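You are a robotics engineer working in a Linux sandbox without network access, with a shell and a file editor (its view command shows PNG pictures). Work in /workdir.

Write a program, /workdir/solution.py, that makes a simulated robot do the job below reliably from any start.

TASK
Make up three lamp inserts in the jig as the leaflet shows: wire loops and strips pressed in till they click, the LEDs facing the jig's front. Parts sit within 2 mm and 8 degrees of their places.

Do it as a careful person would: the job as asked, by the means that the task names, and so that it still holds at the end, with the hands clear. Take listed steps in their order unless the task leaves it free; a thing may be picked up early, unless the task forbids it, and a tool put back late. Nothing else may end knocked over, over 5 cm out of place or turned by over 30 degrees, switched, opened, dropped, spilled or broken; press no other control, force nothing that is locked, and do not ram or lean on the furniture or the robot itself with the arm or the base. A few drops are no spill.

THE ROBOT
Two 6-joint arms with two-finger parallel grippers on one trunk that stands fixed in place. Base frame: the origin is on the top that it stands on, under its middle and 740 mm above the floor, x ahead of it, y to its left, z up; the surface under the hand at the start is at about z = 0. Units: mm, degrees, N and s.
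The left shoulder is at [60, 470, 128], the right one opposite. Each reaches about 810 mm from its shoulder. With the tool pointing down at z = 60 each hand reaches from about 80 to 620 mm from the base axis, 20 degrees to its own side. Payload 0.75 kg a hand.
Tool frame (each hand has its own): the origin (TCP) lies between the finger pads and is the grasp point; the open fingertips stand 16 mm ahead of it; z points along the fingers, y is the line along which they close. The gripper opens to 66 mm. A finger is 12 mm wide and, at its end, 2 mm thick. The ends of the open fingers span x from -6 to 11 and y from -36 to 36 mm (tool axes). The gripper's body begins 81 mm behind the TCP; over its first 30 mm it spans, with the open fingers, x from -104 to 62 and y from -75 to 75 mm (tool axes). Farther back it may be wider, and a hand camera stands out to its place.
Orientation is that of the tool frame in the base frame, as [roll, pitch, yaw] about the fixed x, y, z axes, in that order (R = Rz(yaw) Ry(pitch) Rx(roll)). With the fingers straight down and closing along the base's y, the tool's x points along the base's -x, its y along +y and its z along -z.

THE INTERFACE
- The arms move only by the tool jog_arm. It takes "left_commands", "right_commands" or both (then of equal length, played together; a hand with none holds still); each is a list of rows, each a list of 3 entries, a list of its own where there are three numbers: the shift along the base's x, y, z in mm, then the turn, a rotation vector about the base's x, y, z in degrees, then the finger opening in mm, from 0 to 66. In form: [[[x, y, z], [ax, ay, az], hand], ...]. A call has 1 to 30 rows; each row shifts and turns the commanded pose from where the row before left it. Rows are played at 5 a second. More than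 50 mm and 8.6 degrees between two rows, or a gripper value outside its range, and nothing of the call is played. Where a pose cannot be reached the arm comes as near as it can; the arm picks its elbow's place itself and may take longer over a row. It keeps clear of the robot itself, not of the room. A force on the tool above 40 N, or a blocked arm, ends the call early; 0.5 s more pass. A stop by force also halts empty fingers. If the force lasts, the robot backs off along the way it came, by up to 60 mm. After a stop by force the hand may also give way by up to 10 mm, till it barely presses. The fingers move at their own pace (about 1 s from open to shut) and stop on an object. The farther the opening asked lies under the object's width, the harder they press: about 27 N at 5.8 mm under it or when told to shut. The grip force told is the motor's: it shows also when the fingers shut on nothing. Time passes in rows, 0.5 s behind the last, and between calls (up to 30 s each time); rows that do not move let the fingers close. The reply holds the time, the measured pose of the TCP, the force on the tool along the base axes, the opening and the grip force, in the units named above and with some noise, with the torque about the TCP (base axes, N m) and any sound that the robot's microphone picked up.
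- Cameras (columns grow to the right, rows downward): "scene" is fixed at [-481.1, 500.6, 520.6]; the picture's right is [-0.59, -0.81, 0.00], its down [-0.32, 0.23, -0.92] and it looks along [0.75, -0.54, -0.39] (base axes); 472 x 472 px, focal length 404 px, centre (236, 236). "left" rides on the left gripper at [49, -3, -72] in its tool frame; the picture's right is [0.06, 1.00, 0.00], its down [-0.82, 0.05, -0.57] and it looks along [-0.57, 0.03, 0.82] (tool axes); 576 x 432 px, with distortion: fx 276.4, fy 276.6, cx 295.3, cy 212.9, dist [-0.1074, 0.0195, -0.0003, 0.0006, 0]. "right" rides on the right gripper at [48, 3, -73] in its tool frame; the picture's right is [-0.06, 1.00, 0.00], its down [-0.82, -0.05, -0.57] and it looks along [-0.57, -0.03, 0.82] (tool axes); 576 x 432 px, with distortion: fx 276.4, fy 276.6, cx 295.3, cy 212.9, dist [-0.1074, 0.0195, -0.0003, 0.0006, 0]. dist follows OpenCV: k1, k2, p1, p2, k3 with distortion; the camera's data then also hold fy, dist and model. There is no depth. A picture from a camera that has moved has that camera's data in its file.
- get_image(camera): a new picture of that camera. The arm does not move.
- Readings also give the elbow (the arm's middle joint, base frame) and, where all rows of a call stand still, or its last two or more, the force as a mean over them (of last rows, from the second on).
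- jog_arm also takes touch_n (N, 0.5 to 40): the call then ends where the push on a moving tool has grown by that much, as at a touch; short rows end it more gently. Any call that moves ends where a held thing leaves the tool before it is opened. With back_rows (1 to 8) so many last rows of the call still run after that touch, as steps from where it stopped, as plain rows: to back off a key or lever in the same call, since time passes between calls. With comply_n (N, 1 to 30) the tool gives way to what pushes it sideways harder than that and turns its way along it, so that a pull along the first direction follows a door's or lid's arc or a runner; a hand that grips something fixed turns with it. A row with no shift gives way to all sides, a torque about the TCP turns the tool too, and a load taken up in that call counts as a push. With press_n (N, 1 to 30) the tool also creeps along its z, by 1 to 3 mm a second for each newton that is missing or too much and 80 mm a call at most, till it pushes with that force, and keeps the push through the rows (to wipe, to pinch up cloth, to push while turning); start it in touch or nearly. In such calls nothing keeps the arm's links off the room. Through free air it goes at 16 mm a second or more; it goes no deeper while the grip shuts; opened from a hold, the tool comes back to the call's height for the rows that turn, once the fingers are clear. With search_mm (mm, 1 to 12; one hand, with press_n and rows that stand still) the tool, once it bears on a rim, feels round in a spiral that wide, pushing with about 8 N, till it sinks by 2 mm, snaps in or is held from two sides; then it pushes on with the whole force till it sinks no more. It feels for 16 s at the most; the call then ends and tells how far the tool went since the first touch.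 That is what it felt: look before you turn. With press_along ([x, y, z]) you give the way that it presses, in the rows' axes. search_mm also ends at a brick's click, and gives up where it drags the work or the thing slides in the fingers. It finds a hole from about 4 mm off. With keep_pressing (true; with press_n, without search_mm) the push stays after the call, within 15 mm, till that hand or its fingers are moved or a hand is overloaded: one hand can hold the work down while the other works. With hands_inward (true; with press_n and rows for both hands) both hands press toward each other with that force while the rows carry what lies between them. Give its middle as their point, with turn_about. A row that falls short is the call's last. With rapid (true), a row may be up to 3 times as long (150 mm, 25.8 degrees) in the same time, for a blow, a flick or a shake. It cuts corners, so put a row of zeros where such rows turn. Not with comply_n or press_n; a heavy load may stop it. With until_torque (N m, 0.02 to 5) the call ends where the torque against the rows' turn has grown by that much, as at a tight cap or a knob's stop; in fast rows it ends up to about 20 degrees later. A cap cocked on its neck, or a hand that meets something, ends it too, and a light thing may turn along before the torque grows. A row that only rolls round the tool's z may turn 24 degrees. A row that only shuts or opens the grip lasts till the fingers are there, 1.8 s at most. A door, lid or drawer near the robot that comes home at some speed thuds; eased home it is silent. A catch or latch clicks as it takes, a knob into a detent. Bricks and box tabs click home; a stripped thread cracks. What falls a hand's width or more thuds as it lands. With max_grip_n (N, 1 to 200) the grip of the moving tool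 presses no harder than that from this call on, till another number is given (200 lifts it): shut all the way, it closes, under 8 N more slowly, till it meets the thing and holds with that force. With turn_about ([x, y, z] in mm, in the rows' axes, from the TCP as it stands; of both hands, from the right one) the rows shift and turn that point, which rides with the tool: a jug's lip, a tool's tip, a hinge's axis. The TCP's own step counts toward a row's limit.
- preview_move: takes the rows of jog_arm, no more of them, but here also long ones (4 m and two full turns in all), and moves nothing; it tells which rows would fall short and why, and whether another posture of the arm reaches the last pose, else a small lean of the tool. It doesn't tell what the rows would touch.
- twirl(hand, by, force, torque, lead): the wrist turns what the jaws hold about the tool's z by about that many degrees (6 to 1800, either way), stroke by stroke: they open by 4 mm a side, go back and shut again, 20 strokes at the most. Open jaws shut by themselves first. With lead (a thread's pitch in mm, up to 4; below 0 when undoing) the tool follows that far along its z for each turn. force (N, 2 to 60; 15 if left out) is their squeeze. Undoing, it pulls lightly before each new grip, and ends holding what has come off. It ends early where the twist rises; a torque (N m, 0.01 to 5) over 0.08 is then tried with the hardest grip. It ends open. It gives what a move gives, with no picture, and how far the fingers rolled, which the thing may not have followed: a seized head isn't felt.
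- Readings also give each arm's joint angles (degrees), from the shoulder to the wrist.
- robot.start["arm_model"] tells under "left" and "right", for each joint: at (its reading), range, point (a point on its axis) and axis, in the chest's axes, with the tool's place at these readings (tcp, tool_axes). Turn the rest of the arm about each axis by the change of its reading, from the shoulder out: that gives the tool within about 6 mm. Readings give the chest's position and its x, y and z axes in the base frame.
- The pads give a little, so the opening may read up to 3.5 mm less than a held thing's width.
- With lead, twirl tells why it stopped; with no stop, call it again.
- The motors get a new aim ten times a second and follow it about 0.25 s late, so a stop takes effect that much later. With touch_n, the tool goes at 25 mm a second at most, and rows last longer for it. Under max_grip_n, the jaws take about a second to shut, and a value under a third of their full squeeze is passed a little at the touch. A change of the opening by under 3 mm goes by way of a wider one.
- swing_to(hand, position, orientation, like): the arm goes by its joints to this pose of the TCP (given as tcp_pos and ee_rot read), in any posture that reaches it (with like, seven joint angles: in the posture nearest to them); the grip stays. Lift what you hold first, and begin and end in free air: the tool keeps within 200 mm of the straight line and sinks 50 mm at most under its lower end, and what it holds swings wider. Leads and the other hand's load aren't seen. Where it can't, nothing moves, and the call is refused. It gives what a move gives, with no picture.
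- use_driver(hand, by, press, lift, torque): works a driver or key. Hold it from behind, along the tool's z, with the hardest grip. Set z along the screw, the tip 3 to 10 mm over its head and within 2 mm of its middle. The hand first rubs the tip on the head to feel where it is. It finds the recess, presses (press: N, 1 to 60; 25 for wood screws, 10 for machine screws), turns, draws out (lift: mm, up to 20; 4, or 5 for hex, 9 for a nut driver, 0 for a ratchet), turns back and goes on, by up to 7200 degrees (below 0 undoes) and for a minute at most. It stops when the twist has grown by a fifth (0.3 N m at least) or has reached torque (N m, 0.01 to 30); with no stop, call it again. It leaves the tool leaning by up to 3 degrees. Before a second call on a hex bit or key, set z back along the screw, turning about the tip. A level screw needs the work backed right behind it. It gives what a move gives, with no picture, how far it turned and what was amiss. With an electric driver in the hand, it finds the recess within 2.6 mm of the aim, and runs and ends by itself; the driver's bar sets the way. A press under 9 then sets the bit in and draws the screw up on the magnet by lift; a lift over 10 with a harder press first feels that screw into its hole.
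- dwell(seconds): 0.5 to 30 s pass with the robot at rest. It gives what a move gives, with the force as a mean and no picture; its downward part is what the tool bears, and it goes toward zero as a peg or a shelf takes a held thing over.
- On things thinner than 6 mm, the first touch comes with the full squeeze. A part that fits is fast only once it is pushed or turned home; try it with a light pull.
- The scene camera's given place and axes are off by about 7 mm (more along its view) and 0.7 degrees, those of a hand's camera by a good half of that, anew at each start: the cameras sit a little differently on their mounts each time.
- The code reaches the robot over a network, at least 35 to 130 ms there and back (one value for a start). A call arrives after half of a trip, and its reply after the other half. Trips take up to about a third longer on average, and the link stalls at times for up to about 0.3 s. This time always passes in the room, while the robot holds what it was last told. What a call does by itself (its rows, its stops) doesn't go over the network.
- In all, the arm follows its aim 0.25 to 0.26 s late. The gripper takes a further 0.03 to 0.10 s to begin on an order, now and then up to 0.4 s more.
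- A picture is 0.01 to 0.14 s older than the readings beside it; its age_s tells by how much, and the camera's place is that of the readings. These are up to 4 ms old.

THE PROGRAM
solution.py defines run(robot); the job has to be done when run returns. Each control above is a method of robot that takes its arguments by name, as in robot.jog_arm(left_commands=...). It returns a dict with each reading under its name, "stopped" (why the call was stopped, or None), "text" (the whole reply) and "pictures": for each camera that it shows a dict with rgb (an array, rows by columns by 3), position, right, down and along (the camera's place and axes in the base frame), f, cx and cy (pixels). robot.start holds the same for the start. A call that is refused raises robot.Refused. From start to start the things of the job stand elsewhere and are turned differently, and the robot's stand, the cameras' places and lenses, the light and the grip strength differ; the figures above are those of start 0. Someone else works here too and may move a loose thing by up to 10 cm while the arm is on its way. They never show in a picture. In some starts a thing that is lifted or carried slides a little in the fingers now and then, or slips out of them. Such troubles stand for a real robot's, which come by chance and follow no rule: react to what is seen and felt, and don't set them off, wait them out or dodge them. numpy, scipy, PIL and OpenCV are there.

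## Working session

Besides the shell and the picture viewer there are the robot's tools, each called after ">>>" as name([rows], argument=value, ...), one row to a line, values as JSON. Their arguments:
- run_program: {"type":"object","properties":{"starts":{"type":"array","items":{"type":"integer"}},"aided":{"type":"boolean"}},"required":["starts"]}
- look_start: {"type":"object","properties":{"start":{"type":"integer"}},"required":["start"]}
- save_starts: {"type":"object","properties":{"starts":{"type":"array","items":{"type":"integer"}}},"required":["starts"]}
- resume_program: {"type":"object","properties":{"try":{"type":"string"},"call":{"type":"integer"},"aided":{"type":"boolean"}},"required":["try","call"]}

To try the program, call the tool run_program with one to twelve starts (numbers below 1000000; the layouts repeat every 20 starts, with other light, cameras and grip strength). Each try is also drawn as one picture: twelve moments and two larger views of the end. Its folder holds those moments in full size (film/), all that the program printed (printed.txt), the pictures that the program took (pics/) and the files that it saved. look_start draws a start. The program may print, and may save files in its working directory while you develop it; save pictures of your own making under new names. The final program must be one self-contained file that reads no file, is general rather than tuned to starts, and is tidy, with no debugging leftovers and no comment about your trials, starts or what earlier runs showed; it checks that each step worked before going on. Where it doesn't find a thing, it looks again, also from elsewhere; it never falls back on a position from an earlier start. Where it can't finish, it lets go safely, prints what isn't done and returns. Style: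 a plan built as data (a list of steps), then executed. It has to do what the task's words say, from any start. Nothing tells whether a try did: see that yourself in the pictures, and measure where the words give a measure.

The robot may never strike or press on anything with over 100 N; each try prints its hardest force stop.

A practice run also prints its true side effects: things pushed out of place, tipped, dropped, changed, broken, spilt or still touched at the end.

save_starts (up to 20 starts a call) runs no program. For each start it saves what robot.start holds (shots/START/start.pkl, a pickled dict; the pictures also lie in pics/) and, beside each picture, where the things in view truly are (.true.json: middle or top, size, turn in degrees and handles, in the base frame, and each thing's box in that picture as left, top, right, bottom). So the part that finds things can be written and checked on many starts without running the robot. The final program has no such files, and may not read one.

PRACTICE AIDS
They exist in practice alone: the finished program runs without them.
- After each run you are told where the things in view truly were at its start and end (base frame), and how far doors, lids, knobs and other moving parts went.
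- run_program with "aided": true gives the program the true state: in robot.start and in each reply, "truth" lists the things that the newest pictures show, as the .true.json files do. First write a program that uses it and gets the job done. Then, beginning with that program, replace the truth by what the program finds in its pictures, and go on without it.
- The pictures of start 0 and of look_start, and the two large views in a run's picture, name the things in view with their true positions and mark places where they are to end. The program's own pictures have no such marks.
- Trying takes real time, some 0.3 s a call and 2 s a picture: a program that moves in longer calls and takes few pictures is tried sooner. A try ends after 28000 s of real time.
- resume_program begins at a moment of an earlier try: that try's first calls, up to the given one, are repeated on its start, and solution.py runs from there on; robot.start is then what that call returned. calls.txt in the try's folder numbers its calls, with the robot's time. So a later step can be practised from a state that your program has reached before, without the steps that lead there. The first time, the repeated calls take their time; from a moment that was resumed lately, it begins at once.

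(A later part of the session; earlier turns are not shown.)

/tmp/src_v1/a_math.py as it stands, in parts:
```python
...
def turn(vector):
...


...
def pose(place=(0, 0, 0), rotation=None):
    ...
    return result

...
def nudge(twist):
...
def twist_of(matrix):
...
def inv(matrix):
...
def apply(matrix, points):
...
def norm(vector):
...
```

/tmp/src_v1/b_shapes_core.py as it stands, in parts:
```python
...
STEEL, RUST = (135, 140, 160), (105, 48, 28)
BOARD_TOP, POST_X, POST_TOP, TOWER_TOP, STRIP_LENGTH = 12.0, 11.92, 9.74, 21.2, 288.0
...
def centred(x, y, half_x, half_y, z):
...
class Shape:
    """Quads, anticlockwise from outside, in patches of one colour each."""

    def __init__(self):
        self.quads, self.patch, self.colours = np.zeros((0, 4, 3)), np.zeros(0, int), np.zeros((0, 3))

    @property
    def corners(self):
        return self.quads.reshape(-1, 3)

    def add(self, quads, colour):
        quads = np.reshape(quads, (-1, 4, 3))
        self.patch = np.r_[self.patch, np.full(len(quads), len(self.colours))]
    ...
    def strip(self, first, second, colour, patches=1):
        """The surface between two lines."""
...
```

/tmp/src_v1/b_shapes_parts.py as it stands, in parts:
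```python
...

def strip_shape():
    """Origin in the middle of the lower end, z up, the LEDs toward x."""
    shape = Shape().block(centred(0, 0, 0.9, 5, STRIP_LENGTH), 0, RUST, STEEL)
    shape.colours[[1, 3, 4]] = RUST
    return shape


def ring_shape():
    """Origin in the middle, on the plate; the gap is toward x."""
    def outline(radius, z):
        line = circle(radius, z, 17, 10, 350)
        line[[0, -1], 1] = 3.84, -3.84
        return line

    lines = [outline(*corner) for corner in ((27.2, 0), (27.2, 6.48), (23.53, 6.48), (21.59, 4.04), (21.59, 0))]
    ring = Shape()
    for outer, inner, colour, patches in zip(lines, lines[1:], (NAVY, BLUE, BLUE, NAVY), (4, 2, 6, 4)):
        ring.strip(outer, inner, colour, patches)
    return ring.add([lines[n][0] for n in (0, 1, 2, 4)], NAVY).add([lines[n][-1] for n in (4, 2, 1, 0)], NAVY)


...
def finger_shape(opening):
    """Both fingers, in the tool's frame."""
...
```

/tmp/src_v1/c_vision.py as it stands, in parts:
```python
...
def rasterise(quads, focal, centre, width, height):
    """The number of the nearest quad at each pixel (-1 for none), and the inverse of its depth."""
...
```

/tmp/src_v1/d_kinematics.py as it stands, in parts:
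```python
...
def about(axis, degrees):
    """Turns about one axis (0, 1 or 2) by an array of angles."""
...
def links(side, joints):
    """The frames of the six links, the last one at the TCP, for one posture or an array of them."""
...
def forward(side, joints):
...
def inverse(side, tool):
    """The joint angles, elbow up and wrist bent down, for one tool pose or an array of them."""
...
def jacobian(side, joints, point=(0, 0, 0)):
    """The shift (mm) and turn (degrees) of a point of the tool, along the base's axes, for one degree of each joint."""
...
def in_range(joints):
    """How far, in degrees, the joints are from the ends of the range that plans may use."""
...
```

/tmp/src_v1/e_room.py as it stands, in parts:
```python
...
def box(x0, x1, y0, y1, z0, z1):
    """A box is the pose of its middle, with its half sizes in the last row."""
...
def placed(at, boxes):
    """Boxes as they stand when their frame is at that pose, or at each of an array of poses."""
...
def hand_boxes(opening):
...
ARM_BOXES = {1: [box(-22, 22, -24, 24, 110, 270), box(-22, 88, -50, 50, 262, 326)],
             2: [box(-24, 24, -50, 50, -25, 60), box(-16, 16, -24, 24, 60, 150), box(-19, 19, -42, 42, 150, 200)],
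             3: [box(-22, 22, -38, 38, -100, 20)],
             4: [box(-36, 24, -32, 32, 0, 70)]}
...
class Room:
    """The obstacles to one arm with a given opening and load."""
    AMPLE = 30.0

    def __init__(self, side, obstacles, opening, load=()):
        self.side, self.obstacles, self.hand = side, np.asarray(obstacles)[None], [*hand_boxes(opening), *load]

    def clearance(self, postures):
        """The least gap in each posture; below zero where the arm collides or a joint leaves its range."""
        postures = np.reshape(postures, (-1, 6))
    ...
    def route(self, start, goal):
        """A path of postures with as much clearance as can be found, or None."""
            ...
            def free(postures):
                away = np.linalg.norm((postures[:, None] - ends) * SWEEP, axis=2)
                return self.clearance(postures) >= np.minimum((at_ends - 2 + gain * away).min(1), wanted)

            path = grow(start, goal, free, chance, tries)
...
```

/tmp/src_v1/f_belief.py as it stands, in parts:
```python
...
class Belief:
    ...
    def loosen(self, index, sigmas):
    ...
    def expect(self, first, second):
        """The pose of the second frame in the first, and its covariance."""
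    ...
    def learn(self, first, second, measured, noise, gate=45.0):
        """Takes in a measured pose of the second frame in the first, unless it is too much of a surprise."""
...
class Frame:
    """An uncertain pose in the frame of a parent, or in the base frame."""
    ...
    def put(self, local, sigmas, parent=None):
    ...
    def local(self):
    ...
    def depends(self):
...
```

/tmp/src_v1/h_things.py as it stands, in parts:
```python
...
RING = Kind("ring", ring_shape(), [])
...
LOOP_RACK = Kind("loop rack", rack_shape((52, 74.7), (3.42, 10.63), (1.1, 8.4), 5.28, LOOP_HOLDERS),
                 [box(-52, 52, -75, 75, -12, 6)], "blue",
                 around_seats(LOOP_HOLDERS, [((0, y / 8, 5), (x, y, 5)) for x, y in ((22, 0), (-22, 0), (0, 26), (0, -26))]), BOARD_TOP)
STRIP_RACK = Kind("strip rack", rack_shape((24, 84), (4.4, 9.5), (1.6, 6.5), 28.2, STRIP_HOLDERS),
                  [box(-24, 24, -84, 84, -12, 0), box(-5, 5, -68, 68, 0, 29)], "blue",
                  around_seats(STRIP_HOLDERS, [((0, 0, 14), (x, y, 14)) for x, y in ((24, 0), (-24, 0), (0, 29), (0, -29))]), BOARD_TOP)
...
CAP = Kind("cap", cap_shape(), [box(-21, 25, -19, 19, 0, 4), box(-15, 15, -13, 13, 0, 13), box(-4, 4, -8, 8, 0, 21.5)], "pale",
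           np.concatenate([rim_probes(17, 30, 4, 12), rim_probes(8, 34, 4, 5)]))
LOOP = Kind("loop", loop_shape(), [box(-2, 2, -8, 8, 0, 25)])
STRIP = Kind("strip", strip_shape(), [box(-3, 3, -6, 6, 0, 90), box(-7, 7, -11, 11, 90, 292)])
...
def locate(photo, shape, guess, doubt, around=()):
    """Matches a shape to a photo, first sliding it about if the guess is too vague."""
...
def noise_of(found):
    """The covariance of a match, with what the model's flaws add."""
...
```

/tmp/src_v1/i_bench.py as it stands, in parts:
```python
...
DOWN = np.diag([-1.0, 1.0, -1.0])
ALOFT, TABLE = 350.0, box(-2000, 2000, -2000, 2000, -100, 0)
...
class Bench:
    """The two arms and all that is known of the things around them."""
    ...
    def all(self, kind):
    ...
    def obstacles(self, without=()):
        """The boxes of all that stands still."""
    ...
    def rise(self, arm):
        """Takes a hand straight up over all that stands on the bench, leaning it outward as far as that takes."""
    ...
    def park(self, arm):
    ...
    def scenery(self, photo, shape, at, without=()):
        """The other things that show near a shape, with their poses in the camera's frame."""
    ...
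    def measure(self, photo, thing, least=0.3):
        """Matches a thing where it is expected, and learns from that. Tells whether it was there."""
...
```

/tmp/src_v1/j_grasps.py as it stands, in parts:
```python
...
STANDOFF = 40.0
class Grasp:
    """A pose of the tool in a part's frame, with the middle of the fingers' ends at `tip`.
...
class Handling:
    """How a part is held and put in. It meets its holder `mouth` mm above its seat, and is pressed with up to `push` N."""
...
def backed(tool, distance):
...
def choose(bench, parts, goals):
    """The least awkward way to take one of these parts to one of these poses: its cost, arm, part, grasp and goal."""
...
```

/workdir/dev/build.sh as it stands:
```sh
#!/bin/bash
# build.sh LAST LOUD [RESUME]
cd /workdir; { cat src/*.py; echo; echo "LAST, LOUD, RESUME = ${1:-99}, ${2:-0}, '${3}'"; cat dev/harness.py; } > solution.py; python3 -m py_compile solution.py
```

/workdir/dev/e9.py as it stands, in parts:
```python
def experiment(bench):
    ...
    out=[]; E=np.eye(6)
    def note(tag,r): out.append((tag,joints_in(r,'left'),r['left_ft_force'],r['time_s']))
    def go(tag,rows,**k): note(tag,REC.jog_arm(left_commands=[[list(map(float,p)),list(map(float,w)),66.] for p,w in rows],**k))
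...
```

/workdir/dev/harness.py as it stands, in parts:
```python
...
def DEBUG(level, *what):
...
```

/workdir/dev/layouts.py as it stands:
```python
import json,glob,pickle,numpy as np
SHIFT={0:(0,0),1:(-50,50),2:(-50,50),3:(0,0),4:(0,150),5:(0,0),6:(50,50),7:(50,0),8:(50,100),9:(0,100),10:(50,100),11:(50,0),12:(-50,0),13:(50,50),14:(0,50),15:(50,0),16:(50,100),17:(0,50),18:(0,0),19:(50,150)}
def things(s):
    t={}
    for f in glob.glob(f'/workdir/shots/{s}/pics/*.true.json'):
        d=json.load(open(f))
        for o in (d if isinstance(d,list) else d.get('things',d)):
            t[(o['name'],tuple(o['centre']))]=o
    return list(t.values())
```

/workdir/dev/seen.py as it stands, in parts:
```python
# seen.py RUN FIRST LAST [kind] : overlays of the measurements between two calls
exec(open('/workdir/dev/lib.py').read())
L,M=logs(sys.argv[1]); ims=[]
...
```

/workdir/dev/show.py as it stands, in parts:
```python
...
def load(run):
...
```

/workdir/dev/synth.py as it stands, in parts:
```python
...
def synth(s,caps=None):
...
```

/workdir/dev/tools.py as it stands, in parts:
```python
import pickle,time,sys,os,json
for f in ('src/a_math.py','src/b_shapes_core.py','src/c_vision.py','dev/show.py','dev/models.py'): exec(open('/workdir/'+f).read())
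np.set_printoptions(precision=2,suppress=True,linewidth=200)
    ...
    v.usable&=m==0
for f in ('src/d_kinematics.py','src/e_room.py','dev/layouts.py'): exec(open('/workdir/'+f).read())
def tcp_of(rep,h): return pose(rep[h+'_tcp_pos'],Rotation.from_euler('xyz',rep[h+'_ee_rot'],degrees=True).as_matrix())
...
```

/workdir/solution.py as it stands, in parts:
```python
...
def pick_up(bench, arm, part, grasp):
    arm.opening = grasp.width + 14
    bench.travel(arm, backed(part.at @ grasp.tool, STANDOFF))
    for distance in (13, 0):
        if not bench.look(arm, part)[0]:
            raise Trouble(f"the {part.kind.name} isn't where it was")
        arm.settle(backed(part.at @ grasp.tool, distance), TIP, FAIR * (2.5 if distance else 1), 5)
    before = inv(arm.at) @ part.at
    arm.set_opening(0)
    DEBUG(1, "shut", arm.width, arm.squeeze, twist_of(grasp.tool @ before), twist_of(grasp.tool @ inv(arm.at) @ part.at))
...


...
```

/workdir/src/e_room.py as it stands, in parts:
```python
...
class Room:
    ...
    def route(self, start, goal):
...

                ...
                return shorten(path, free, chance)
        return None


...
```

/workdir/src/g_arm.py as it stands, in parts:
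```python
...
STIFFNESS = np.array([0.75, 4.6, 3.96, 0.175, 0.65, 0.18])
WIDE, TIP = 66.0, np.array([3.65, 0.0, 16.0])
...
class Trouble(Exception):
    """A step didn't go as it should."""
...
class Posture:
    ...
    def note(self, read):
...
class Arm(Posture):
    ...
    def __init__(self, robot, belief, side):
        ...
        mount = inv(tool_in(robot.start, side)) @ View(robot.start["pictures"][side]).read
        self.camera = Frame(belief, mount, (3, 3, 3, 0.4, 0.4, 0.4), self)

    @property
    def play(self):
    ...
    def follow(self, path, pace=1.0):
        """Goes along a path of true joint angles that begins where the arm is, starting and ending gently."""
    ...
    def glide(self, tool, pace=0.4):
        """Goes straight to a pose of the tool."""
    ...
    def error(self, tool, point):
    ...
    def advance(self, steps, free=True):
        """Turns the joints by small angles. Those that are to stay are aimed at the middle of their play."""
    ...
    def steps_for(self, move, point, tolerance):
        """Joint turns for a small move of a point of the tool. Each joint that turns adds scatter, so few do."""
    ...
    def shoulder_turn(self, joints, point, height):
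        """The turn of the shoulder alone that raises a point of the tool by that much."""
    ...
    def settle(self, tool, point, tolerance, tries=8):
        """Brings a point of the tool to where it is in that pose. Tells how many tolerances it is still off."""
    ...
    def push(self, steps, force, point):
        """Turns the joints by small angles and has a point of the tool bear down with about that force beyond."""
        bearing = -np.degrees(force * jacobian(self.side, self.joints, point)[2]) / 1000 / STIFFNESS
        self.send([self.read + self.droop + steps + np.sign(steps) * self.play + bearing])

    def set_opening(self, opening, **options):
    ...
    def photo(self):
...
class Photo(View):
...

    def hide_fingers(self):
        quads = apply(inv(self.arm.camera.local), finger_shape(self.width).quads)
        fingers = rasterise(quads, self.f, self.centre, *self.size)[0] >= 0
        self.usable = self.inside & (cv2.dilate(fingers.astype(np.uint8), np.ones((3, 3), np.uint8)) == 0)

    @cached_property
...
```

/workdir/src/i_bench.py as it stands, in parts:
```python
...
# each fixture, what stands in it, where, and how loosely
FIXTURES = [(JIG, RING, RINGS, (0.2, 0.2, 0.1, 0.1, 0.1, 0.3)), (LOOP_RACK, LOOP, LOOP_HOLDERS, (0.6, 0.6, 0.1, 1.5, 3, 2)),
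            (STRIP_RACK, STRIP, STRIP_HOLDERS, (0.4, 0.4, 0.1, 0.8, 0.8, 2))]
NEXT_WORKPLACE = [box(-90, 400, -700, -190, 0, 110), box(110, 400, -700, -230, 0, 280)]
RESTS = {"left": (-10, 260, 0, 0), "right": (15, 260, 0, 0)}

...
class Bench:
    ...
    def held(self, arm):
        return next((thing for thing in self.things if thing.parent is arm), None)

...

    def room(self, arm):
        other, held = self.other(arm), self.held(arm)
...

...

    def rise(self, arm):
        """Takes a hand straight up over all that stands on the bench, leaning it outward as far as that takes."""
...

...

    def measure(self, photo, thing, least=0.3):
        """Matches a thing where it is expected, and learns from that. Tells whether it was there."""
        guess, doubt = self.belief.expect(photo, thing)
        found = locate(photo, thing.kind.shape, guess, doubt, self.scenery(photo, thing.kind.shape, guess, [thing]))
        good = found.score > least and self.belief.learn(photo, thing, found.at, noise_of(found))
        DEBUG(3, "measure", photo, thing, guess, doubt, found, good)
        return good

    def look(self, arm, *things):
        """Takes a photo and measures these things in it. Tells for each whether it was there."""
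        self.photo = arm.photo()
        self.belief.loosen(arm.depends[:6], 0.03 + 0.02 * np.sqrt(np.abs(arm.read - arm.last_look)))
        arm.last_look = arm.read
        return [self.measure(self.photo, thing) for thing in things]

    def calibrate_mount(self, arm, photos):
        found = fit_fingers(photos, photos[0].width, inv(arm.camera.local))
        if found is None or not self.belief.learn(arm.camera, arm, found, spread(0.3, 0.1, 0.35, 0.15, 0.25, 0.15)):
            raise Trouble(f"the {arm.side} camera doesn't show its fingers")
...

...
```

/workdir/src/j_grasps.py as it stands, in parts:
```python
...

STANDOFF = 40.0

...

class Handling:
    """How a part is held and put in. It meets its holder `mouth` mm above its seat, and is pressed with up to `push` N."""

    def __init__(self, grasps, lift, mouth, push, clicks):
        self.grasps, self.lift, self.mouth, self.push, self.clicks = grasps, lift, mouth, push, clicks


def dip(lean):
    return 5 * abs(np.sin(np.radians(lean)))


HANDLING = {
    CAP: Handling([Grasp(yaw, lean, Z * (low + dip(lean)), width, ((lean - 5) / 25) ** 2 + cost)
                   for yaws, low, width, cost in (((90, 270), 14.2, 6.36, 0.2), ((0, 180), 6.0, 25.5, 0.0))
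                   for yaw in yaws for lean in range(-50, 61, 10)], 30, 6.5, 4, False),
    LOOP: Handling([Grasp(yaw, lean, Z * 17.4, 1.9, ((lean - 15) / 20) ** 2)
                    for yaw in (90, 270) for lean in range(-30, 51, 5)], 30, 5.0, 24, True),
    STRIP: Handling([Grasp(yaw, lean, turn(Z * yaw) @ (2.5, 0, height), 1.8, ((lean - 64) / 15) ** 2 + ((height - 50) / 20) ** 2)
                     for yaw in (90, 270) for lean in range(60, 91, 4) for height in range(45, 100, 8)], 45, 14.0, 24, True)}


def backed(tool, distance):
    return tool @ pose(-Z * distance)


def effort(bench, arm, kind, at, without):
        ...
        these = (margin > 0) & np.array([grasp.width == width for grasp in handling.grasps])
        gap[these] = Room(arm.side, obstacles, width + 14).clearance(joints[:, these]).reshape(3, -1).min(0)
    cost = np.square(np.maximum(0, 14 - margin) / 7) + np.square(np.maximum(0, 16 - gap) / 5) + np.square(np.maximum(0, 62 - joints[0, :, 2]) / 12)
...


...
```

View /workdir/view/a.png

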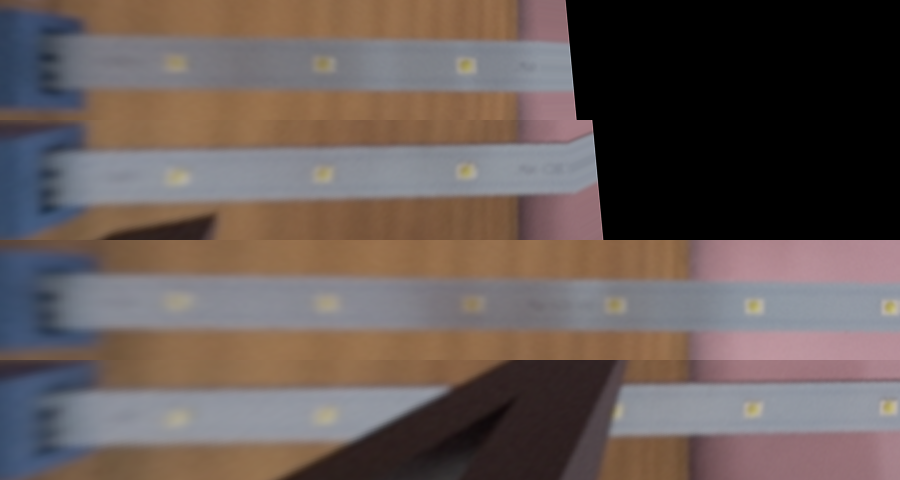

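```bash
cd /workdir && python3 - <<'E'
def sub(p,*pairs):
    s=open(p).read()
    for a,b in pairs:
        assert s.count(a)==1,(p,a,s.count(a))
        s=s.replace(a,b)
    open(p,'w').write(s)
def cut(p,first,last,new):
    s=open(p).read(); a=s.index(first); b=s.index(last,a) if last else len(s)
    open(p,'w').write(s[:a]+new+s[b:])
sub('src/b_shapes_core.py',
('''    """Quads, anticlockwise from outside, in patches of one colour each."""

    def __init__(self):
''','''    """Quads, anticlockwise from outside, in patches of one colour each. What lies over `height` isn't matched."""

    def __init__(self, height=np.inf):
        self.height = height
'''),
("        return self.quads.reshape(-1, 3)\n","        return self.quads[self.quads[..., 2] <= self.height]\n"))
cut('src/b_shapes_parts.py','def strip_shape','def ring_shape','''def strip_shape():
    """Origin in the middle of the lower end, z up, the LEDs toward x."""
    shape, heights = Shape(100), np.linspace(0, STRIP_LENGTH, 25)[:, None] * Z
    edges = [corner + heights for corner in centred(0, 0, 0.5, 5, 0)]
    for first, second, colour in zip(edges, np.roll(edges, -1, 0), (RUST, STEEL, RUST, RUST)):
        shape.strip(second, first, colour, 8)
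    face = pose(X * 0.6, turn(Y * 90))
    return shape.add([apply(face, centred(-z, 0, 1.7, 1.5, 0)) for z in np.arange(55, 280, 28.7)], (175, 170, 120))


''')
sub('src/h_things.py',("(24, 84), (4.4, 9.5), (1.6, 6.5), 28.2,","(24, 85), (4.6, 9.85), (1.6, 6.45), 29.7,"),
 ("[box(-24, 24, -84, 84, -12, 0), box(-5, 5, -68, 68, 0, 29)]","[box(-24, 24, -85, 85, -12, 0), box(-5, 5, -68, 68, 0, 30)]"))
sub('src/e_room.py',
("""                return self.clearance(postures) >= np.minimum((at_ends - 2 + gain * away).min(1), wanted)
""","""                needed = at_ends - 2 + np.maximum(gain * away, np.minimum(0.15 * away, 6 - at_ends))
                return self.clearance(postures) >= np.minimum(needed.min(1), wanted)
"""))
sub('src/g_arm.py',
('''        self.camera = Frame(belief, mount, (3, 3, 3, 0.4, 0.4, 0.4), self)
''','''        self.camera = Frame(belief, mount, (3, 3, 3, 0.4, 0.4, 0.4), self)
        self.pinch = Frame(belief, pose(TIP), np.zeros(6), self)
'''),
('''        """Turns the joints by small angles and has a point of the tool bear down with about that force beyond."""
        bearing = -np.degrees(force * jacobian(self.side, self.joints, point)[2]) / 1000 / STIFFNESS
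''','''        """Turns the joints by small angles and has a point of the tool push with about that force beyond."""
        bearing = np.degrees(force @ jacobian(self.side, self.joints, point)[:3]) / 1000 / STIFFNESS
'''),
('''    def hide_fingers(self):
        quads = apply(inv(self.arm.camera.local), finger_shape(self.width).quads)
        fingers = rasterise(quads, self.f, self.centre, *self.size)[0] >= 0
        self.usable = self.inside & (cv2.dilate(fingers.astype(np.uint8), np.ones((3, 3), np.uint8)) == 0)
''','''    def hide_fingers(self, other=None):
        """Leaves out the pixels that the fingers cover, and those of another arm, if given."""
        self.usable = self.inside
        hands = [(inv(self.arm.camera.local), self.width, 3)] + ([(inv(self.at) @ other.at, other.width, 7)] if other else [])
        for at, width, margin in hands:
            fingers = rasterise(apply(at, finger_shape(width).quads), self.f, self.centre, *self.size)[0] >= 0
            self.usable = self.usable & (cv2.dilate(fingers.astype(np.uint8), np.ones((margin, margin), np.uint8)) == 0)
'''))
sub('src/i_bench.py',
("(0.4, 0.4, 0.1, 0.8, 0.8, 2))]","(0.7, 0.4, 0.1, 1.6, 1, 2))]"),
("(0.6, 0.6, 0.1, 1.5, 3, 2)","(0.5, 0.7, 0.1, 2, 4, 2)"),
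("if thing.parent is arm), None)","if thing.parent is arm.pinch), None)"))
cut('src/i_bench.py','    def room(self, arm):','    def rise(','''    def room(self, arm, others=None):
        """What an arm has to keep clear of, with the other arm where it is or in each of some postures."""
        other, held = self.other(arm), self.held(arm)
        frames = links(other.side, np.reshape(other.joints if others is None else others, (-1, 6)))
        boxes = [placed(frames[n], parts).reshape(-1, 4, 4) for n, parts in {**ARM_BOXES, 5: self.hand(other)}.items()]
        return Room(arm.side, np.concatenate([self.obstacles([held]), [TABLE], *boxes]), self.hand(arm))

    def hand(self, arm):
        held = self.held(arm)
        return [*hand_boxes(arm.opening), *(placed(inv(arm.at) @ held.at, held.kind.boxes) if held else ())]

    def make_room(self, arm, *tools):
        """Parks the other arm if it is near any of these poses of an arm."""
        postures = inverse(arm.side, np.array(tools))
        if (self.room(arm).clearance(postures) < np.minimum(self.room(arm, []).clearance(postures), 20)).any():
            self.park(self.other(arm))

    def travel(self, arm, tool, pace=1.0):
        room, goal = self.room(arm), inverse(arm.side, tool)
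        path = room.route(arm.joints, goal) if room.clearance(goal)[0] >= 0 else None
        if path is None:
            raise Trouble(f"the {arm.side} arm has no free way")
        arm.follow(path, pace)

''')
sub('src/e_room.py',
('''    """The obstacles to one arm with a given opening and load."""''','''    """The obstacles to one arm, whose hand and load take up the given boxes."""'''),
("    def __init__(self, side, obstacles, opening, load=()):\n        self.side, self.obstacles, self.hand = side, np.asarray(obstacles)[None], [*hand_boxes(opening), *load]",
 "    def __init__(self, side, obstacles, hand):\n        self.side, self.obstacles, self.hand = side, np.asarray(obstacles)[None], hand"))
sub('src/j_grasps.py',("Room(arm.side, obstacles, width + 14)","Room(arm.side, obstacles, hand_boxes(width + 14))"))
cut('src/i_bench.py','    def measure(','    def calibrate_mount','''    def measure(self, photo, thing, least=0.3):
        """Matches a thing where it is expected, and learns from that. Tells whether it was there."""
        photo.hide_fingers(self.other(photo.arm))
        guess, doubt = self.belief.expect(photo, thing)
        found = locate(photo, thing.kind.shape, guess, doubt, self.scenery(photo, thing.kind.shape, guess, [thing]))
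        good = found.score > least and self.belief.learn(photo, thing, found.at, noise_of(found))
        DEBUG(3, "measure", photo, thing, guess, doubt, found, good)
        return good

    def look(self, arm, *things):
        """Takes a photo and measures these things in it. Tells for each whether it was there."""
        self.photo = arm.photo()
        for each in self.arms.values():
            gone, each.last_look = np.abs(each.read - each.last_look), each.read
            self.belief.loosen(each.depends[:6], 0.02 + 0.015 * np.sqrt(gone) + 0.003 * norm(gone) * WANDER)
        return [self.measure(self.photo, thing) for thing in things]

''')
sub('src/i_bench.py',('RESTS = {','WANDER = np.array([0.5, 0.5, 0.7, 1.3, 1.3, 1.3])\nRESTS = {'))
cut('src/j_grasps.py','class Handling','def backed','''class Handling:
    """How a part is held and put in.

    It meets its holder's funnel `mouth` mm above its seat and is through it at `throat`. It takes up to `push` N.
    """

    def __init__(self, grasps, lift, mouth, throat, push, clicks):
        self.grasps, self.lift, self.mouth, self.throat, self.push, self.clicks = grasps, lift, mouth, throat, push, clicks


def dip(lean):
    return 5 * abs(np.sin(np.radians(lean)))


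HANDLING = {
    CAP: Handling([Grasp(yaw, lean, Z * (low + dip(lean)), width, ((lean - 5) / 25) ** 2 + cost)
                   for yaws, low, width, cost in (((90, 270), 14.2, 6.36, 0.2), ((0, 180), 6.0, 25.5, 0.0))
                   for yaw in yaws for lean in range(-50, 61, 10)], 30, 6.5, 4.0, 6, False),
    LOOP: Handling([Grasp(yaw, lean, Z * 17.4, 1.9, ((lean - 15) / 20) ** 2)
                    for yaw in (90, 270) for lean in range(-30, 51, 5)], 30, 8.0, 6.2, 15, True),
    STRIP: Handling([Grasp(yaw, lean, turn(Z * yaw) @ (2.5, 0, height), 1.8, ((lean - 60) / 15) ** 2 + ((height - 50) / 20) ** 2)
                     for yaw in (90, 270) for lean in range(60, 77, 4) for height in range(48, 80, 5)], 40, 14.0, 12.0, 24, True)}


''')
sub('src/j_grasps.py',("STANDOFF = 40.0","STANDOFF = 35.0"))
s=open('src/j_grasps.py').read()
s+='''

def vantage(bench, watcher, place, postures):
    """A pose from which a free hand's camera sees a place from its front, while the other arm works there."""
    heading, lean, roll, aside, distance = np.array(list(itertools.product(
        range(0, 360, 15), range(0, 81, 10), (0, 180), (12, 25, 38), (130, 160, 195, 235))), float).T
    tools = about(2, heading) @ about(1, -lean) @ pose(rotation=DOWN) @ about(2, roll)
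    sights = (tools @ about(1, -aside))[:, :3, 2]
    tools[:, :3, 3] = place[:3, 3] - sights * distance[:, None] - tools[:, :3, :3] @ watcher.camera.local[:3, 3]
    joints, seen = inverse(watcher.side, tools), -sights @ place[:3, :3]
    height, bearing = np.degrees([np.arcsin(seen[:, 2]), np.arctan2(seen[:, 1], seen[:, 0])])
    cost = (distance / 40 + np.square((height - 30) / 12) + np.square((np.abs(bearing) - 25) / 20)
            + np.linalg.norm(joints - watcher.joints, axis=1) / 150)
    likely = np.flatnonzero((in_range(joints) > 5) & (np.abs(height - 33) < 20) & (np.abs(bearing) < 60))
    gap = bench.room(watcher, postures).clearance(joints[likely])
    if not (gap > 18).any():
        raise Trouble(f"the {watcher.side} camera has no view of the work")
    best = likely[np.argmin(np.where(gap > 18, cost[likely] - gap / 8, np.inf))]
    DEBUG(1, "vantage", distance[best], height[best], bearing[best], lean[best], roll[best], aside[best], gap[likely == best], joints[best])
    return tools[best]
'''
open('src/j_grasps.py','w').write(s)
E
cat > src/k_work.py <<'E'


# ---------------------------------------------------------------- taking a part and putting it in

# how far a part may be from where it is taken to be: in the fingers (the tool's axes), and in its seat
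PINCHED, SLID = np.array([(0.6, 0.15, 0.6, 0.6, 1.5, 0.6), (1.0, 0.05, 1.0, 0.2, 2.0, 0.2)])
SEATED = np.array((0.4, 0.4, 0.5, 1.0, 1.0, 2.0))
GRASPING, HOVERING = np.array([(0.8, 0.8, 1.0, 1.5, 1.5, 1.2), (0.6, 0.6, 1.4, 1.5, 1.5, 1.2)])
SEARCH = [(0, 0), (0, 0), (0, 0.7), (0.7, 0), (0, -0.7), (-0.7, 0), (0, 0), (0, 1.4), (0, -1.4), (1.4, 0), (-1.4, 0)]


def pick_up(bench, arm, part, grasp):
    arm.opening = grasp.width + 14
    cues = [part] if part.parent is None else [part.parent, part]
    bench.make_room(arm, backed(part.at @ grasp.tool, STANDOFF), part.at @ grasp.tool)
    bench.travel(arm, backed(part.at @ grasp.tool, STANDOFF))
    for distance in (13, 0):
        if not bench.look(arm, *cues)[-1]:
            raise Trouble(f"the {part.kind.name} isn't where it was")
        arm.settle(backed(part.at @ grasp.tool, distance), TIP, GRASPING * (2.5 if distance else 1), 6)
    before = inv(arm.at) @ part.at
    arm.set_opening(0)
    DEBUG(1, "shut", arm.width, arm.squeeze, twist_of(grasp.tool @ before), twist_of(grasp.tool @ inv(arm.at) @ part.at))
    if abs(arm.width - grasp.width + 0.5) > min(2, 0.5 * grasp.width):
        raise Trouble(f"the fingers didn't get hold of the {part.kind.name}")
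    off = twist_of(pose(-TIP) @ before @ grasp.tool @ pose(TIP)) * (1, 0, 1, 0, 1, 0)
    arm.pinch.put(pose(TIP), PINCHED, arm)
    part.put(nudge(off) @ pose(-TIP) @ inv(grasp.tool), np.zeros(6), arm.pinch)
    arm.glide(pose(Z * HANDLING[part.kind].lift) @ arm.at, 0.2)


class Insertion:
    """Brings the part that an arm holds into a seat of a holder."""

    def __init__(self, bench, arm, part, holder, seat):
        self.bench, self.arm, self.part, self.holder, self.seat = bench, arm, part, holder, seat
        self.handling = HANDLING[part.kind]
        self.watcher = bench.other(arm) if self.handling.clicks else None

    @property
    def point(self):
        return (inv(self.arm.at) @ self.part.at)[:3, 3]

    def seated(self, height=0.0, aside=(0, 0)):
        """The tool's pose with the part that far from its seat."""
        return self.holder.at @ self.seat @ pose((*aside, height)) @ inv(self.part.at) @ self.arm.at

    def over(self, height, aside=(0, 0)):
        """The tool's pose, that high over the mouth, from which the shoulder alone lowers the part into it."""
        entered = inverse(self.arm.side, self.seated(self.handling.mouth - 1, aside))
        return forward(self.arm.side, entered + self.arm.shoulder_turn(entered, self.point, height + 1))

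    def left(self, aside=(0, 0)):
        return self.arm.error(self.seated(0, aside), self.point)

    def look(self, slid):
        self.bench.belief.loosen(self.arm.pinch.index, SLID * slid)
        for arm in filter(None, (self.arm, self.watcher)):
            self.bench.look(arm, self.holder, self.part)

    def approach(self):
        bench, tools = self.bench, np.array([self.over(25), self.seated()])
        if self.watcher:
            self.watcher.opening = WIDE
            place = self.holder.at @ self.seat @ pose(Z * (self.handling.mouth + 8))
            bench.travel(self.watcher, vantage(bench, self.watcher, place, [self.arm.joints, *inverse(self.arm.side, tools)]))
        bench.make_room(self.arm, *tools)
        bench.travel(self.arm, tools[0])
        bench.belief.loosen(self.holder.index, SEATED * 0.5 * self.handling.clicks)
        self.look(1)

    def hover(self, aside):
        self.arm.settle(self.over(3.5, aside), self.point, HOVERING * 2, 4)
        self.look(0.4)
        self.arm.settle(self.over(3, aside), self.point, HOVERING)

    def press(self, aside):
        """Lowers the part, and bears on it the harder the longer it sticks. Tells whether it went home."""
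        arm, handling, force = self.arm, self.handling, 0
        arm.clicked = False
        arm.advance(arm.shoulder_turn(arm.joints, self.point, self.left()[2] + handling.throat - 2), False)
        for _ in range(16):
            left = self.left(aside)
            height = -left[2]
            DEBUG(1, "press", force, left, arm.clicked, arm.reply[arm.side + "_ft_force"])
            if arm.clicked or not handling.clicks and force and height < 1.2:
                return True
            outside = height > handling.throat - 1
            if force > (6 if outside else handling.push):
                break
            sideways = outside * 0.5 * force * left[:2] / max(norm(left[:2]), 0.8)
            move = np.r_[np.clip(left[:2], -2, 2) * outside, -3 if height > 1.5 else -1.5, 0, 0, 0]
            arm.push(arm.steps_for(move, self.point, HOVERING), np.r_[sideways, -force], self.point)
            force += 3 * (self.left()[2] - left[2] < 0.6)
        return False

    def ease(self):
        self.arm.push(np.zeros(6), np.zeros(3), self.point)

    def run(self):
        self.approach()
        for aside in SEARCH:
            self.hover(aside)
            done = self.press(aside)
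            self.ease()
            if done:
                return
            self.look(0.5)
            self.arm.glide(pose(Z * (self.left()[2] + self.handling.mouth + 5)) @ self.arm.at, 0.2)
        raise Trouble(f"the {self.part.kind.name} doesn't go in")


def put_in(bench, arm, part, grasp, holder, seat):
    insertion = Insertion(bench, arm, part, holder, seat)
    insertion.run()
    DEBUG(1, "eased", insertion.left(), arm.reply[arm.side + "_ft_force"])
    arm.set_opening(grasp.width + 7)
    part.put(seat, SEATED, holder)
    arm.glide(backed(arm.at, STANDOFF), 0.2)
    for each in filter(None, (arm, insertion.watcher)):
        bench.look(each, holder, part)
    DEBUG(1, "seated", twist_of(inv(seat) @ part.local))


def fit(bench, kind, holder, seat):
    parts = [part for part in bench.all(kind) if part.parent is None or part.parent.kind in (LOOP_RACK, STRIP_RACK)]
    cost, arm, part, grasp, _ = choose(bench, parts, [holder.at @ seat])
    DEBUG(1, "chosen", kind.name, cost, arm.side, part.at[:3, 3], grasp.lean, grasp.width, grasp.tool[:3, 3])
    if np.isinf(cost):
        raise Trouble("no way")
    pick_up(bench, arm, part, grasp)
    put_in(bench, arm, part, grasp, holder, seat)


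def fit_cap(bench, ring):
    fit(bench, CAP, bench.all(RING)[ring], np.eye(4))


def cap_in(bench, ring):
    return next(cap for cap in bench.all(CAP) if cap.parent is bench.all(RING)[ring])


def fit_loop(bench, ring, side):
    fit(bench, LOOP, cap_in(bench, ring), pose((side * POST_X, 0, 1.7)))


def fit_strip(bench, ring):
    fit(bench, STRIP, cap_in(bench, ring), pose((0, 0, TOWER_TOP - 14)))


PLAN = ([(Bench.survey,)] + [(fit_cap, ring) for ring in (0, 2, 1)]
        + [(fit_loop, ring, side) for ring in (2, 1, 0) for side in (-1, 1)] + [(fit_strip, ring) for ring in (0, 1, 2)])
E
cat > /tmp/t.py <<'E'
exec(open('/workdir/dev/lib.py').read()); exec(open('/workdir/dev/synth.py').read())
for s in (0,12,19,8,4):
    b=synth(s); print('layout',s)
    for cap,ring in zip(b.all(CAP),b.all(RING)): cap.put(np.eye(4),SEATED,ring)
    for step in PLAN[4:]:
        kind=LOOP if step[0] is fit_loop else STRIP; holder=cap_in(b,step[1]); seat=pose((step[2]*POST_X,0,1.7)) if kind is LOOP else pose(Z*7.2)
        parts = [part for part in b.all(kind) if part.parent.kind in (LOOP_RACK, STRIP_RACK)]
        t=time.time(); cost,arm,part,grasp,_=choose(b,parts,[holder.at@seat]); t1=time.time()-t
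        arm.opening=0; arm.note(inverse(arm.side,pose(Z*40)@part.at@grasp.tool)); part.put(pose(-TIP)@inv(grasp.tool),np.zeros(6),arm.pinch)
        I=Insertion(b,arm,part,holder,seat); tools=np.array([I.over(25),I.seated()])
        print(kind.name,step[1:],round(cost,2),arm.side,grasp.lean,grasp.tool[:3,3],b.room(arm,[]).clearance(inverse(arm.side,tools[0])),round(t1,2),end=' ')
        t=time.time(); T=vantage(b,I.watcher,holder.at@seat@pose(Z*16),[arm.joints,*inverse(arm.side,tools)]); I.watcher.note(inverse(I.watcher.side,T))
        part.put(seat,SEATED,holder)
    print(time.time()-t)
E
OMP_NUM_THREADS=1 python3 /tmp/t.py
```

```text
layout 0
loop (2, -1) 0.06 right 20 [ 0.    2.04 33.68] [12.94] 0.09 [0] vantage 235.00 28.00 -30.00 50.00 0.00 12.00 [30.] [ -93.24  -11.66  137.5    64.99   49.01 -106.46]
loop (2, 1) 0.06 right 20 [ 0.    2.04 33.68] [13.07] 0.08 [0] vantage 235.00 28.00 -30.00 50.00 0.00 12.00 [30.] [ -98.85  -11.19  137.03   63.31   53.1  -109.01]
loop (1, -1) 0.0 right 15 [ 0.    0.62 33.8 ] [12.92] 0.06 [0] vantage 235.00 28.00 -30.00 50.00 0.00 12.00 [30.] [ -92.36    3.98  119.38   63.29   49.44 -103.09]
loop (1, 1) 0.0 right 15 [ 0.    0.62 33.8 ] [13.08] 0.04 [0] vantage 235.00 28.00 -30.00 50.00 0.00 12.00 [30.] [ -96.46    4.28  118.98   62.24   52.53 -105.  ]
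loop (0, -1) 0.0 right 15 [ 0.    0.62 33.8 ] [12.91] 0.03 [0] vantage 235.00 25.00 -30.00 40.00 0.00 25.00 [30.] [-89.96  20.16  96.01  45.56  51.2  -85.53]
loop (0, 1) 0.0 right 15 [ 0.    0.62 33.8 ] [13.12] 0.03 [0] vantage 235.00 38.00 -30.00 40.00 0.00 12.00 [25.28] [-89.93  19.42  87.82  41.17  57.68 -77.98]
strip (0,) 0.05 left 60 [-0.   -9.53 64.16] [19.29] 0.09 [0] vantage 160.00 28.00 30.00 50.00 0.00 12.00 [30.] [ 83.69  -1.2  133.21 -74.26  39.89 111.01]
strip (1,) 0.02 left 60 [-0.   -9.53 64.16] [19.27] 0.07 [0] vantage 160.00 28.00 30.00 50.00 0.00 12.00 [30.] [ 85.24  12.87 113.72 -67.88  42.79 103.83]
strip (2,) 0.38 left 60 [-0.   -9.53 69.16] [19.28] 0.05 [0] vantage 160.00 28.00 30.00 50.00 0.00 12.00 [30.] [ 86.18  27.14  90.55 -59.76  47.45  93.05]
0.06632804870605469
layout 12
loop (2, -1) 0.0 right 15 [ 0.    0.62 33.8 ] [12.93] 0.1 [0] vantage 195.00 42.00 -30.00 60.00 180.00 12.00 [28.92] [-106.33    3.37  140.53   81.27   58.36   42.26]
loop (2, 1) 0.0 right 15 [ 0.    0.62 33.8 ] [13.04] 0.09 [0] vantage 195.00 42.00 -30.00 60.00 180.00 12.00 [28.92] [-111.35    4.46  138.94   77.27   61.37   42.18]
loop (1, -1) 0.0 right 15 [ 0.    0.62 33.8 ] [12.91] 0.07 [0] vantage 195.00 42.00 -45.00 60.00 180.00 12.00 [28.92] [-95.76   6.6  135.77 100.84  43.08  43.83]
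loop (1, 1) 0.0 right 15 [ 0.    0.62 33.8 ] [13.05] 0.06 [0] vantage 195.00 42.00 -45.00 60.00 180.00 12.00 [23.6] [-100.62    7.07  135.05   96.31   45.98   44.8 ]
loop (0, -1) 0.0 right 15 [ 0.    0.62 33.8 ] [12.89] 0.04 [0] vantage 235.00 38.00 -30.00 40.00 0.00 12.00 [22.13] [-93.32  19.56  87.61  41.61  59.87 -80.76]
loop (0, 1) 0.0 right 15 [ 0.    0.62 33.8 ] [13.07] 0.02 [0] vantage 235.00 28.00 -60.00 50.00 0.00 12.00 [29.18] [-87.55   2.52 121.28  66.2   22.78 -82.97]
strip (0,) 0.71 left 64 [ -0.   -10.28  68.29] [19.29] 0.08 [0] vantage 160.00 28.00 30.00 50.00 0.00 12.00 [30.] [ 94.1   -1.35 133.41 -69.83  47.23 114.52]
strip (1,) 0.02 left 60 [-0.   -9.53 64.16] [19.27] 0.06 [0] vantage 160.00 28.00 30.00 50.00 0.00 12.00 [30.] [ 93.09  12.76 113.89 -65.68  48.56 107.37]
strip (2,) 0.38 left 60 [-0.   -9.53 69.16] [19.26] 0.04 [0] vantage 160.00 25.00 30.00 40.00 0.00 25.00 [18.46] [ 90.53  28.29  88.08 -45.72  51.41  86.18]
0.0764923095703125
layout 19
loop (2, -1) 1.46 left 30 [ 0.    4.84 33.08] [12.92] 0.1 Traceback (most recent call last):
  File "/tmp/t.py", line 12, in <module>
    t=time.time(); T=vantage(b,I.watcher,holder.at@seat@pose(Z*16),[arm.joints,*inverse(arm.side,tools)]); I.watcher.note(inverse(I.watcher.side,T))
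                     ~~~~~~~^^^^^^^^^^^^^^^^^^^^^^^^^^^^^^^^^^^^^^^^^^^^^^^^^^^^^^^^^^^^^^^^^^^^^^^^^^^^^
  File "/workdir/src/j_grasps.py", line 89, in vantage
    raise Trouble(f"the {watcher.side} camera has no view of the work")
Trouble: the right camera has no view of the work
```

```bash
cd /workdir && cat > dev/ed.py <<'E'
def sub(p,*pairs):
    s=open(p).read()
    for a,b in pairs:
        assert s.count(a)==1,(p,a,s.count(a))
        s=s.replace(a,b)
    open(p,'w').write(s)
def cut(p,first,last,new):
    s=open(p).read(); a=s.index(first); b=s.index(last,a) if last else len(s)
    open(p,'w').write(s[:a]+new+s[b:])
E
python3 - <<'E'
exec(open('/workdir/dev/ed.py').read())
sub('src/j_grasps.py',("(130, 160, 195, 235)","(130, 160, 195, 235, 280)"),("(np.abs(bearing) < 60)","(np.abs(bearing) < 76)"),
('''        raise Trouble(f"the {watcher.side} camera has no view of the work")\n''',"        return None\n"),
('while the other arm works there."""','while the other arm works there; or None."""'))
sub('src/k_work.py',("""        self.handling = HANDLING[part.kind]
        self.watcher = bench.other(arm) if self.handling.clicks else None
""","""        self.handling, self.watcher = HANDLING[part.kind], None
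"""),
("""    def approach(self):
        bench, tools = self.bench, np.array([self.over(25), self.seated()])
        if self.watcher:
            self.watcher.opening = WIDE
            place = self.holder.at @ self.seat @ pose(Z * (self.handling.mouth + 8))
            bench.travel(self.watcher, vantage(bench, self.watcher, place, [self.arm.joints, *inverse(self.arm.side, tools)]))
        bench.make_room(self.arm, *tools)
        bench.travel(self.arm, tools[0])
""","""    def post_watcher(self):
        \"\"\"Brings the other hand's camera to where it sees the part and its seat from the front.\"\"\"
        other, place = self.bench.other(self.arm), self.holder.at @ self.seat @ pose(Z * (self.handling.mouth + 8))
        other.opening = WIDE
        tool = vantage(self.bench, other, place, [self.arm.joints, *inverse(self.arm.side, np.array([self.over(25), self.seated()]))])
        if tool is not None:
            self.bench.travel(other, tool)
            self.watcher = other

    def approach(self):
        bench = self.bench
        if self.part.kind is STRIP:
            self.post_watcher()
        if not self.watcher:
            bench.make_room(self.arm, self.over(25), self.seated())
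        bench.travel(self.arm, self.over(25))
"""),
("""        for aside in SEARCH:
""","""        for attempt, aside in enumerate(SEARCH):
            if attempt == 2 and self.part.kind is LOOP:
                self.post_watcher()
"""))
E
cat > /tmp/t.py <<'E'
exec(open('/workdir/dev/lib.py').read()); exec(open('/workdir/dev/synth.py').read())
for s in (19,8,4,9,1,7):
    b=synth(s); print('layout',s)
    for cap,ring in zip(b.all(CAP),b.all(RING)): cap.put(np.eye(4),SEATED,ring)
    for step in PLAN[4:]:
        kind=LOOP if step[0] is fit_loop else STRIP; holder=cap_in(b,step[1]); seat=pose((step[2]*POST_X,0,1.7)) if kind is LOOP else pose(Z*7.2)
        parts = [part for part in b.all(kind) if part.parent.kind in (LOOP_RACK, STRIP_RACK)]
        t=time.time(); cost,arm,part,grasp,_=choose(b,parts,[holder.at@seat]); t1=time.time()-t
        arm.opening=0; arm.note(inverse(arm.side,pose(Z*40)@part.at@grasp.tool)); part.put(pose(-TIP)@inv(grasp.tool),np.zeros(6),arm.pinch)
        I=Insertion(b,arm,part,holder,seat); tools=np.array([I.over(25),I.seated()]); w=b.other(arm)
        if kind is STRIP or step[2]==1:
            print(kind.name,step[1:],round(cost,2),arm.side,grasp.lean,inverse(arm.side,tools[1]).round(),end=' ')
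            T=vantage(b,w,holder.at@seat@pose(Z*16),[arm.joints,*inverse(arm.side,tools)])
            if T is None: print(None)
        part.put(seat,SEATED,holder)
E
OMP_NUM_THREADS=1 python3 /tmp/t.py | cut -c1-150
```

```text
layout 19
loop (2, 1) 2.88 left 35 [ -55.   25.   99.   19.   86. -151.] None
loop (1, 1) 1.4 right 35 [ 64.  49.  54.  21.  46. -37.] [0] vantage 195.00 28.00 -30.00 50.00 0.00 12.00 [30.] [ -77.72  -16.22  146.33   74.27   36.
loop (0, 1) 0.01 right 15 [ 63.  42.  61.   8.  63. -30.] [0] vantage 195.00 28.00 -30.00 50.00 0.00 12.00 [23.62] [ -81.49   -0.24  129.25   71.62   
strip (0,) 0.02 left 60 [-41.  16. 121. -96.  41. 128.] [0] vantage 160.00 28.00 30.00 50.00 0.00 12.00 [30.] [ 79.28  23.27  97.11 -62.53  40.87  92.
strip (1,) 0.02 left 60 [-28.   9. 132. -90.  50. 133.] [0] vantage 160.00 28.00 30.00 50.00 0.00 12.00 [30.] [ 81.12  39.25  69.07 -52.41  48.82  79.
strip (2,) 0.38 left 60 [-10.   4. 138. -78.  61. 136.] [0] vantage 235.00 28.00 30.00 50.00 0.00 12.00 [30.] [ 87.7   51.51  39.36 -45.49  65.23  68.
layout 8
loop (2, 1) 4.86 right 40 [ 65.  57.  42.  22.  46. -36.] [0] vantage 195.00 28.00 -30.00 50.00 0.00 12.00 [30.] [ -74.75  -24.74  153.05   72.78   34
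loop (1, 1) 0.27 right 25 [ 63.  44.  60.  14.  54. -33.] [0] vantage 195.00 25.00 -15.00 40.00 0.00 25.00 [24.47] [ -83.56    2.99  124.98   52.49   
loop (0, 1) 0.0 right 15 [ 60.  33.  78.   9.  56. -34.] [0] vantage 235.00 28.00 -30.00 50.00 0.00 12.00 [30.] [ -87.76    2.32  121.54   64.71   45.
strip (0,) 0.02 left 60 [-47.  20. 113. -96.  37. 123.] [0] vantage 160.00 28.00 30.00 50.00 0.00 12.00 [30.] [ 77.89  15.53 109.62 -67.98  37.81  98.
strip (1,) 0.02 left 60 [-36.  12. 126. -94.  45. 130.] [0] vantage 160.00 28.00 30.00 50.00 0.00 12.00 [30.] [ 80.19  29.87  85.83 -58.08  43.88  86.
strip (2,) 0.38 left 60 [-21.   5. 135. -84.  55. 134.] [0] vantage 160.00 28.00 30.00 50.00 0.00 12.00 [30.] [ 81.76  48.78  51.29 -47.57  54.59  71.
layout 4
loop (2, 1) 1.54 left 30 [ -59.   17.  109.   15.   81. -155.] None
loop (1, 1) 0.78 right 30 [ 69.  47.  56.  14.  49. -27.] [0] vantage 195.00 28.00 -30.00 50.00 0.00 12.00 [30.] [ -91.98  -17.15  147.14   68.88   46
loop (0, 1) 0.0 right 15 [ 68.  38.  70.   7.  59. -25.] [0] vantage 195.00 28.00 -30.00 50.00 0.00 12.00 [23.91] [ -91.37   -0.76  129.9    68.35   4
strip (0,) 0.02 left 60 [ -47.   11.  129. -105.   37.  134.] [0] vantage 160.00 28.00 30.00 50.00 0.00 12.00 [30.] [ 85.91  22.23  98.84 -62.59  45.6
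strip (1,) 0.02 left 60 [-33.   3. 141. -97.  47. 137.] [0] vantage 160.00 28.00 30.00 50.00 0.00 12.00 [30.] [ 86.62  38.14  71.09 -53.8   52.44  84.
strip (2,) 0.38 left 60 [-13.  -4. 148. -81.  59. 138.] [0] vantage 160.00 18.00 45.00 60.00 0.00 12.00 [29.81] [ 85.53  46.76  62.88 -66.07  38.    8
layout 9
loop (2, 1) 2.17 right 40 [ 69.  51.  54.  21.  39. -33.] [0] vantage 195.00 28.00 -30.00 50.00 0.00 12.00 [30.] [ -92.49  -26.09  153.97   66.88   47
loop (1, 1) 0.06 right 20 [ 68.  42.  62.   9.  57. -25.] [0] vantage 195.00 42.00 -30.00 60.00 180.00 12.00 [28.92] [-100.95    1.07  143.76   86.02 
loop (0, 1) 0.0 right 15 [ 65.  29.  85.   8.  53. -29.] [0] vantage 235.00 28.00 -30.00 50.00 0.00 12.00 [30.] [ -96.66    2.64  121.13   62.53   52.
strip (0,) 0.02 left 60 [ -53.   16.  120. -106.   33.  130.] [0] vantage 160.00 28.00 30.00 50.00 0.00 12.00 [30.] [ 85.37  14.41 111.37 -67.04  43.2
strip (1,) 0.02 left 60 [ -42.    7.  135. -103.   41.  136.] [0] vantage 160.00 28.00 30.00 50.00 0.00 12.00 [30.] [ 86.26  28.85  87.61 -58.79  48.1
strip (2,) 0.38 left 60 [-25.  -1. 145. -90.  52. 137.] [0] vantage 160.00 28.00 30.00 50.00 0.00 12.00 [30.] [ 86.87  47.4   53.91 -49.49  57.54  76.
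layout 1
loop (2, 1) 0.28 right 25 [ 74.  44.  60.   8.  52. -20.] [0] vantage 160.00 18.00 -30.00 60.00 0.00 12.00 [25.08] [-105.15   -2.79  148.03   83.     
loop (1, 1) 0.0 right 15 [ 72.  32.  79.   5.  54. -20.] [0] vantage 235.00 28.00 -30.00 50.00 0.00 12.00 [30.] [-107.32   -2.21  127.16   60.06   59.
loop (0, 1) 0.0 right 15 [ 69.  18. 103.   8.  45. -26.] [0] vantage 280.00 35.00 -45.00 30.00 0.00 25.00 [29.95] [-94.75  -1.67 112.32  28.72  52.58 
strip (0,) 0.23 left 60 [ -64.   18.  116. -117.   25.  133.] [0] vantage 160.00 28.00 30.00 50.00 0.00 12.00 [30.] [ 93.47   6.59 122.91 -67.9   47.7
strip (1,) 0.02 left 60 [ -56.    8.  134. -117.   33.  140.] [0] vantage 160.00 25.00 30.00 40.00 0.00 25.00 [18.86] [ 90.58  21.66  99.27 -48.53  48
strip (2,) 0.38 left 60 [ -43.   -4.  148. -106.   41.  139.] [0] vantage 195.00 38.00 30.00 40.00 0.00 12.00 [25.12] [ 91.32  33.6   68.29 -39.42  62
layout 7
loop (2, 1) 0.25 right 25 [ 62.  42.  64.  14.  52. -34.] [0] vantage 195.00 25.00 -15.00 40.00 0.00 25.00 [24.42] [ -83.76    4.58  122.85   52.08   
loop (1, 1) 0.0 right 15 [ 59.  31.  81.   9.  55. -35.] [0] vantage 235.00 28.00 -30.00 50.00 0.00 12.00 [30.] [ -87.83    3.97  119.39   64.26   46.
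loop (0, 1) 0.0 right 15 [ 60.  34.  76.  -7.  83. 152.] [0] vantage 235.00 25.00 -30.00 40.00 0.00 25.00 [30.] [-86.47  20.29  95.79  45.21  49.03 -8
strip (0,) 0.02 left 60 [-55.  32.  92. -88.  29. 107.] [0] vantage 160.00 28.00 30.00 50.00 0.00 12.00 [30.] [ 73.68   0.41 131.2  -77.96  32.75 107.
strip (1,) 0.02 left 60 [-48.  22. 111. -96.  36. 122.] [0] vantage 160.00 28.00 30.00 50.00 0.00 12.00 [30.] [ 77.57  14.02 111.96 -69.05  37.26  99.
strip (2,) 0.38 left 60 [-37.  12. 125. -94.  44. 128.] [0] vantage 160.00 28.00 30.00 50.00 0.00 12.00 [30.] [ 79.97  28.17  88.78 -59.2   43.07  88.
```

```bash
cd /workdir && dev/build.sh 99 0
```

```text
(no output)
```

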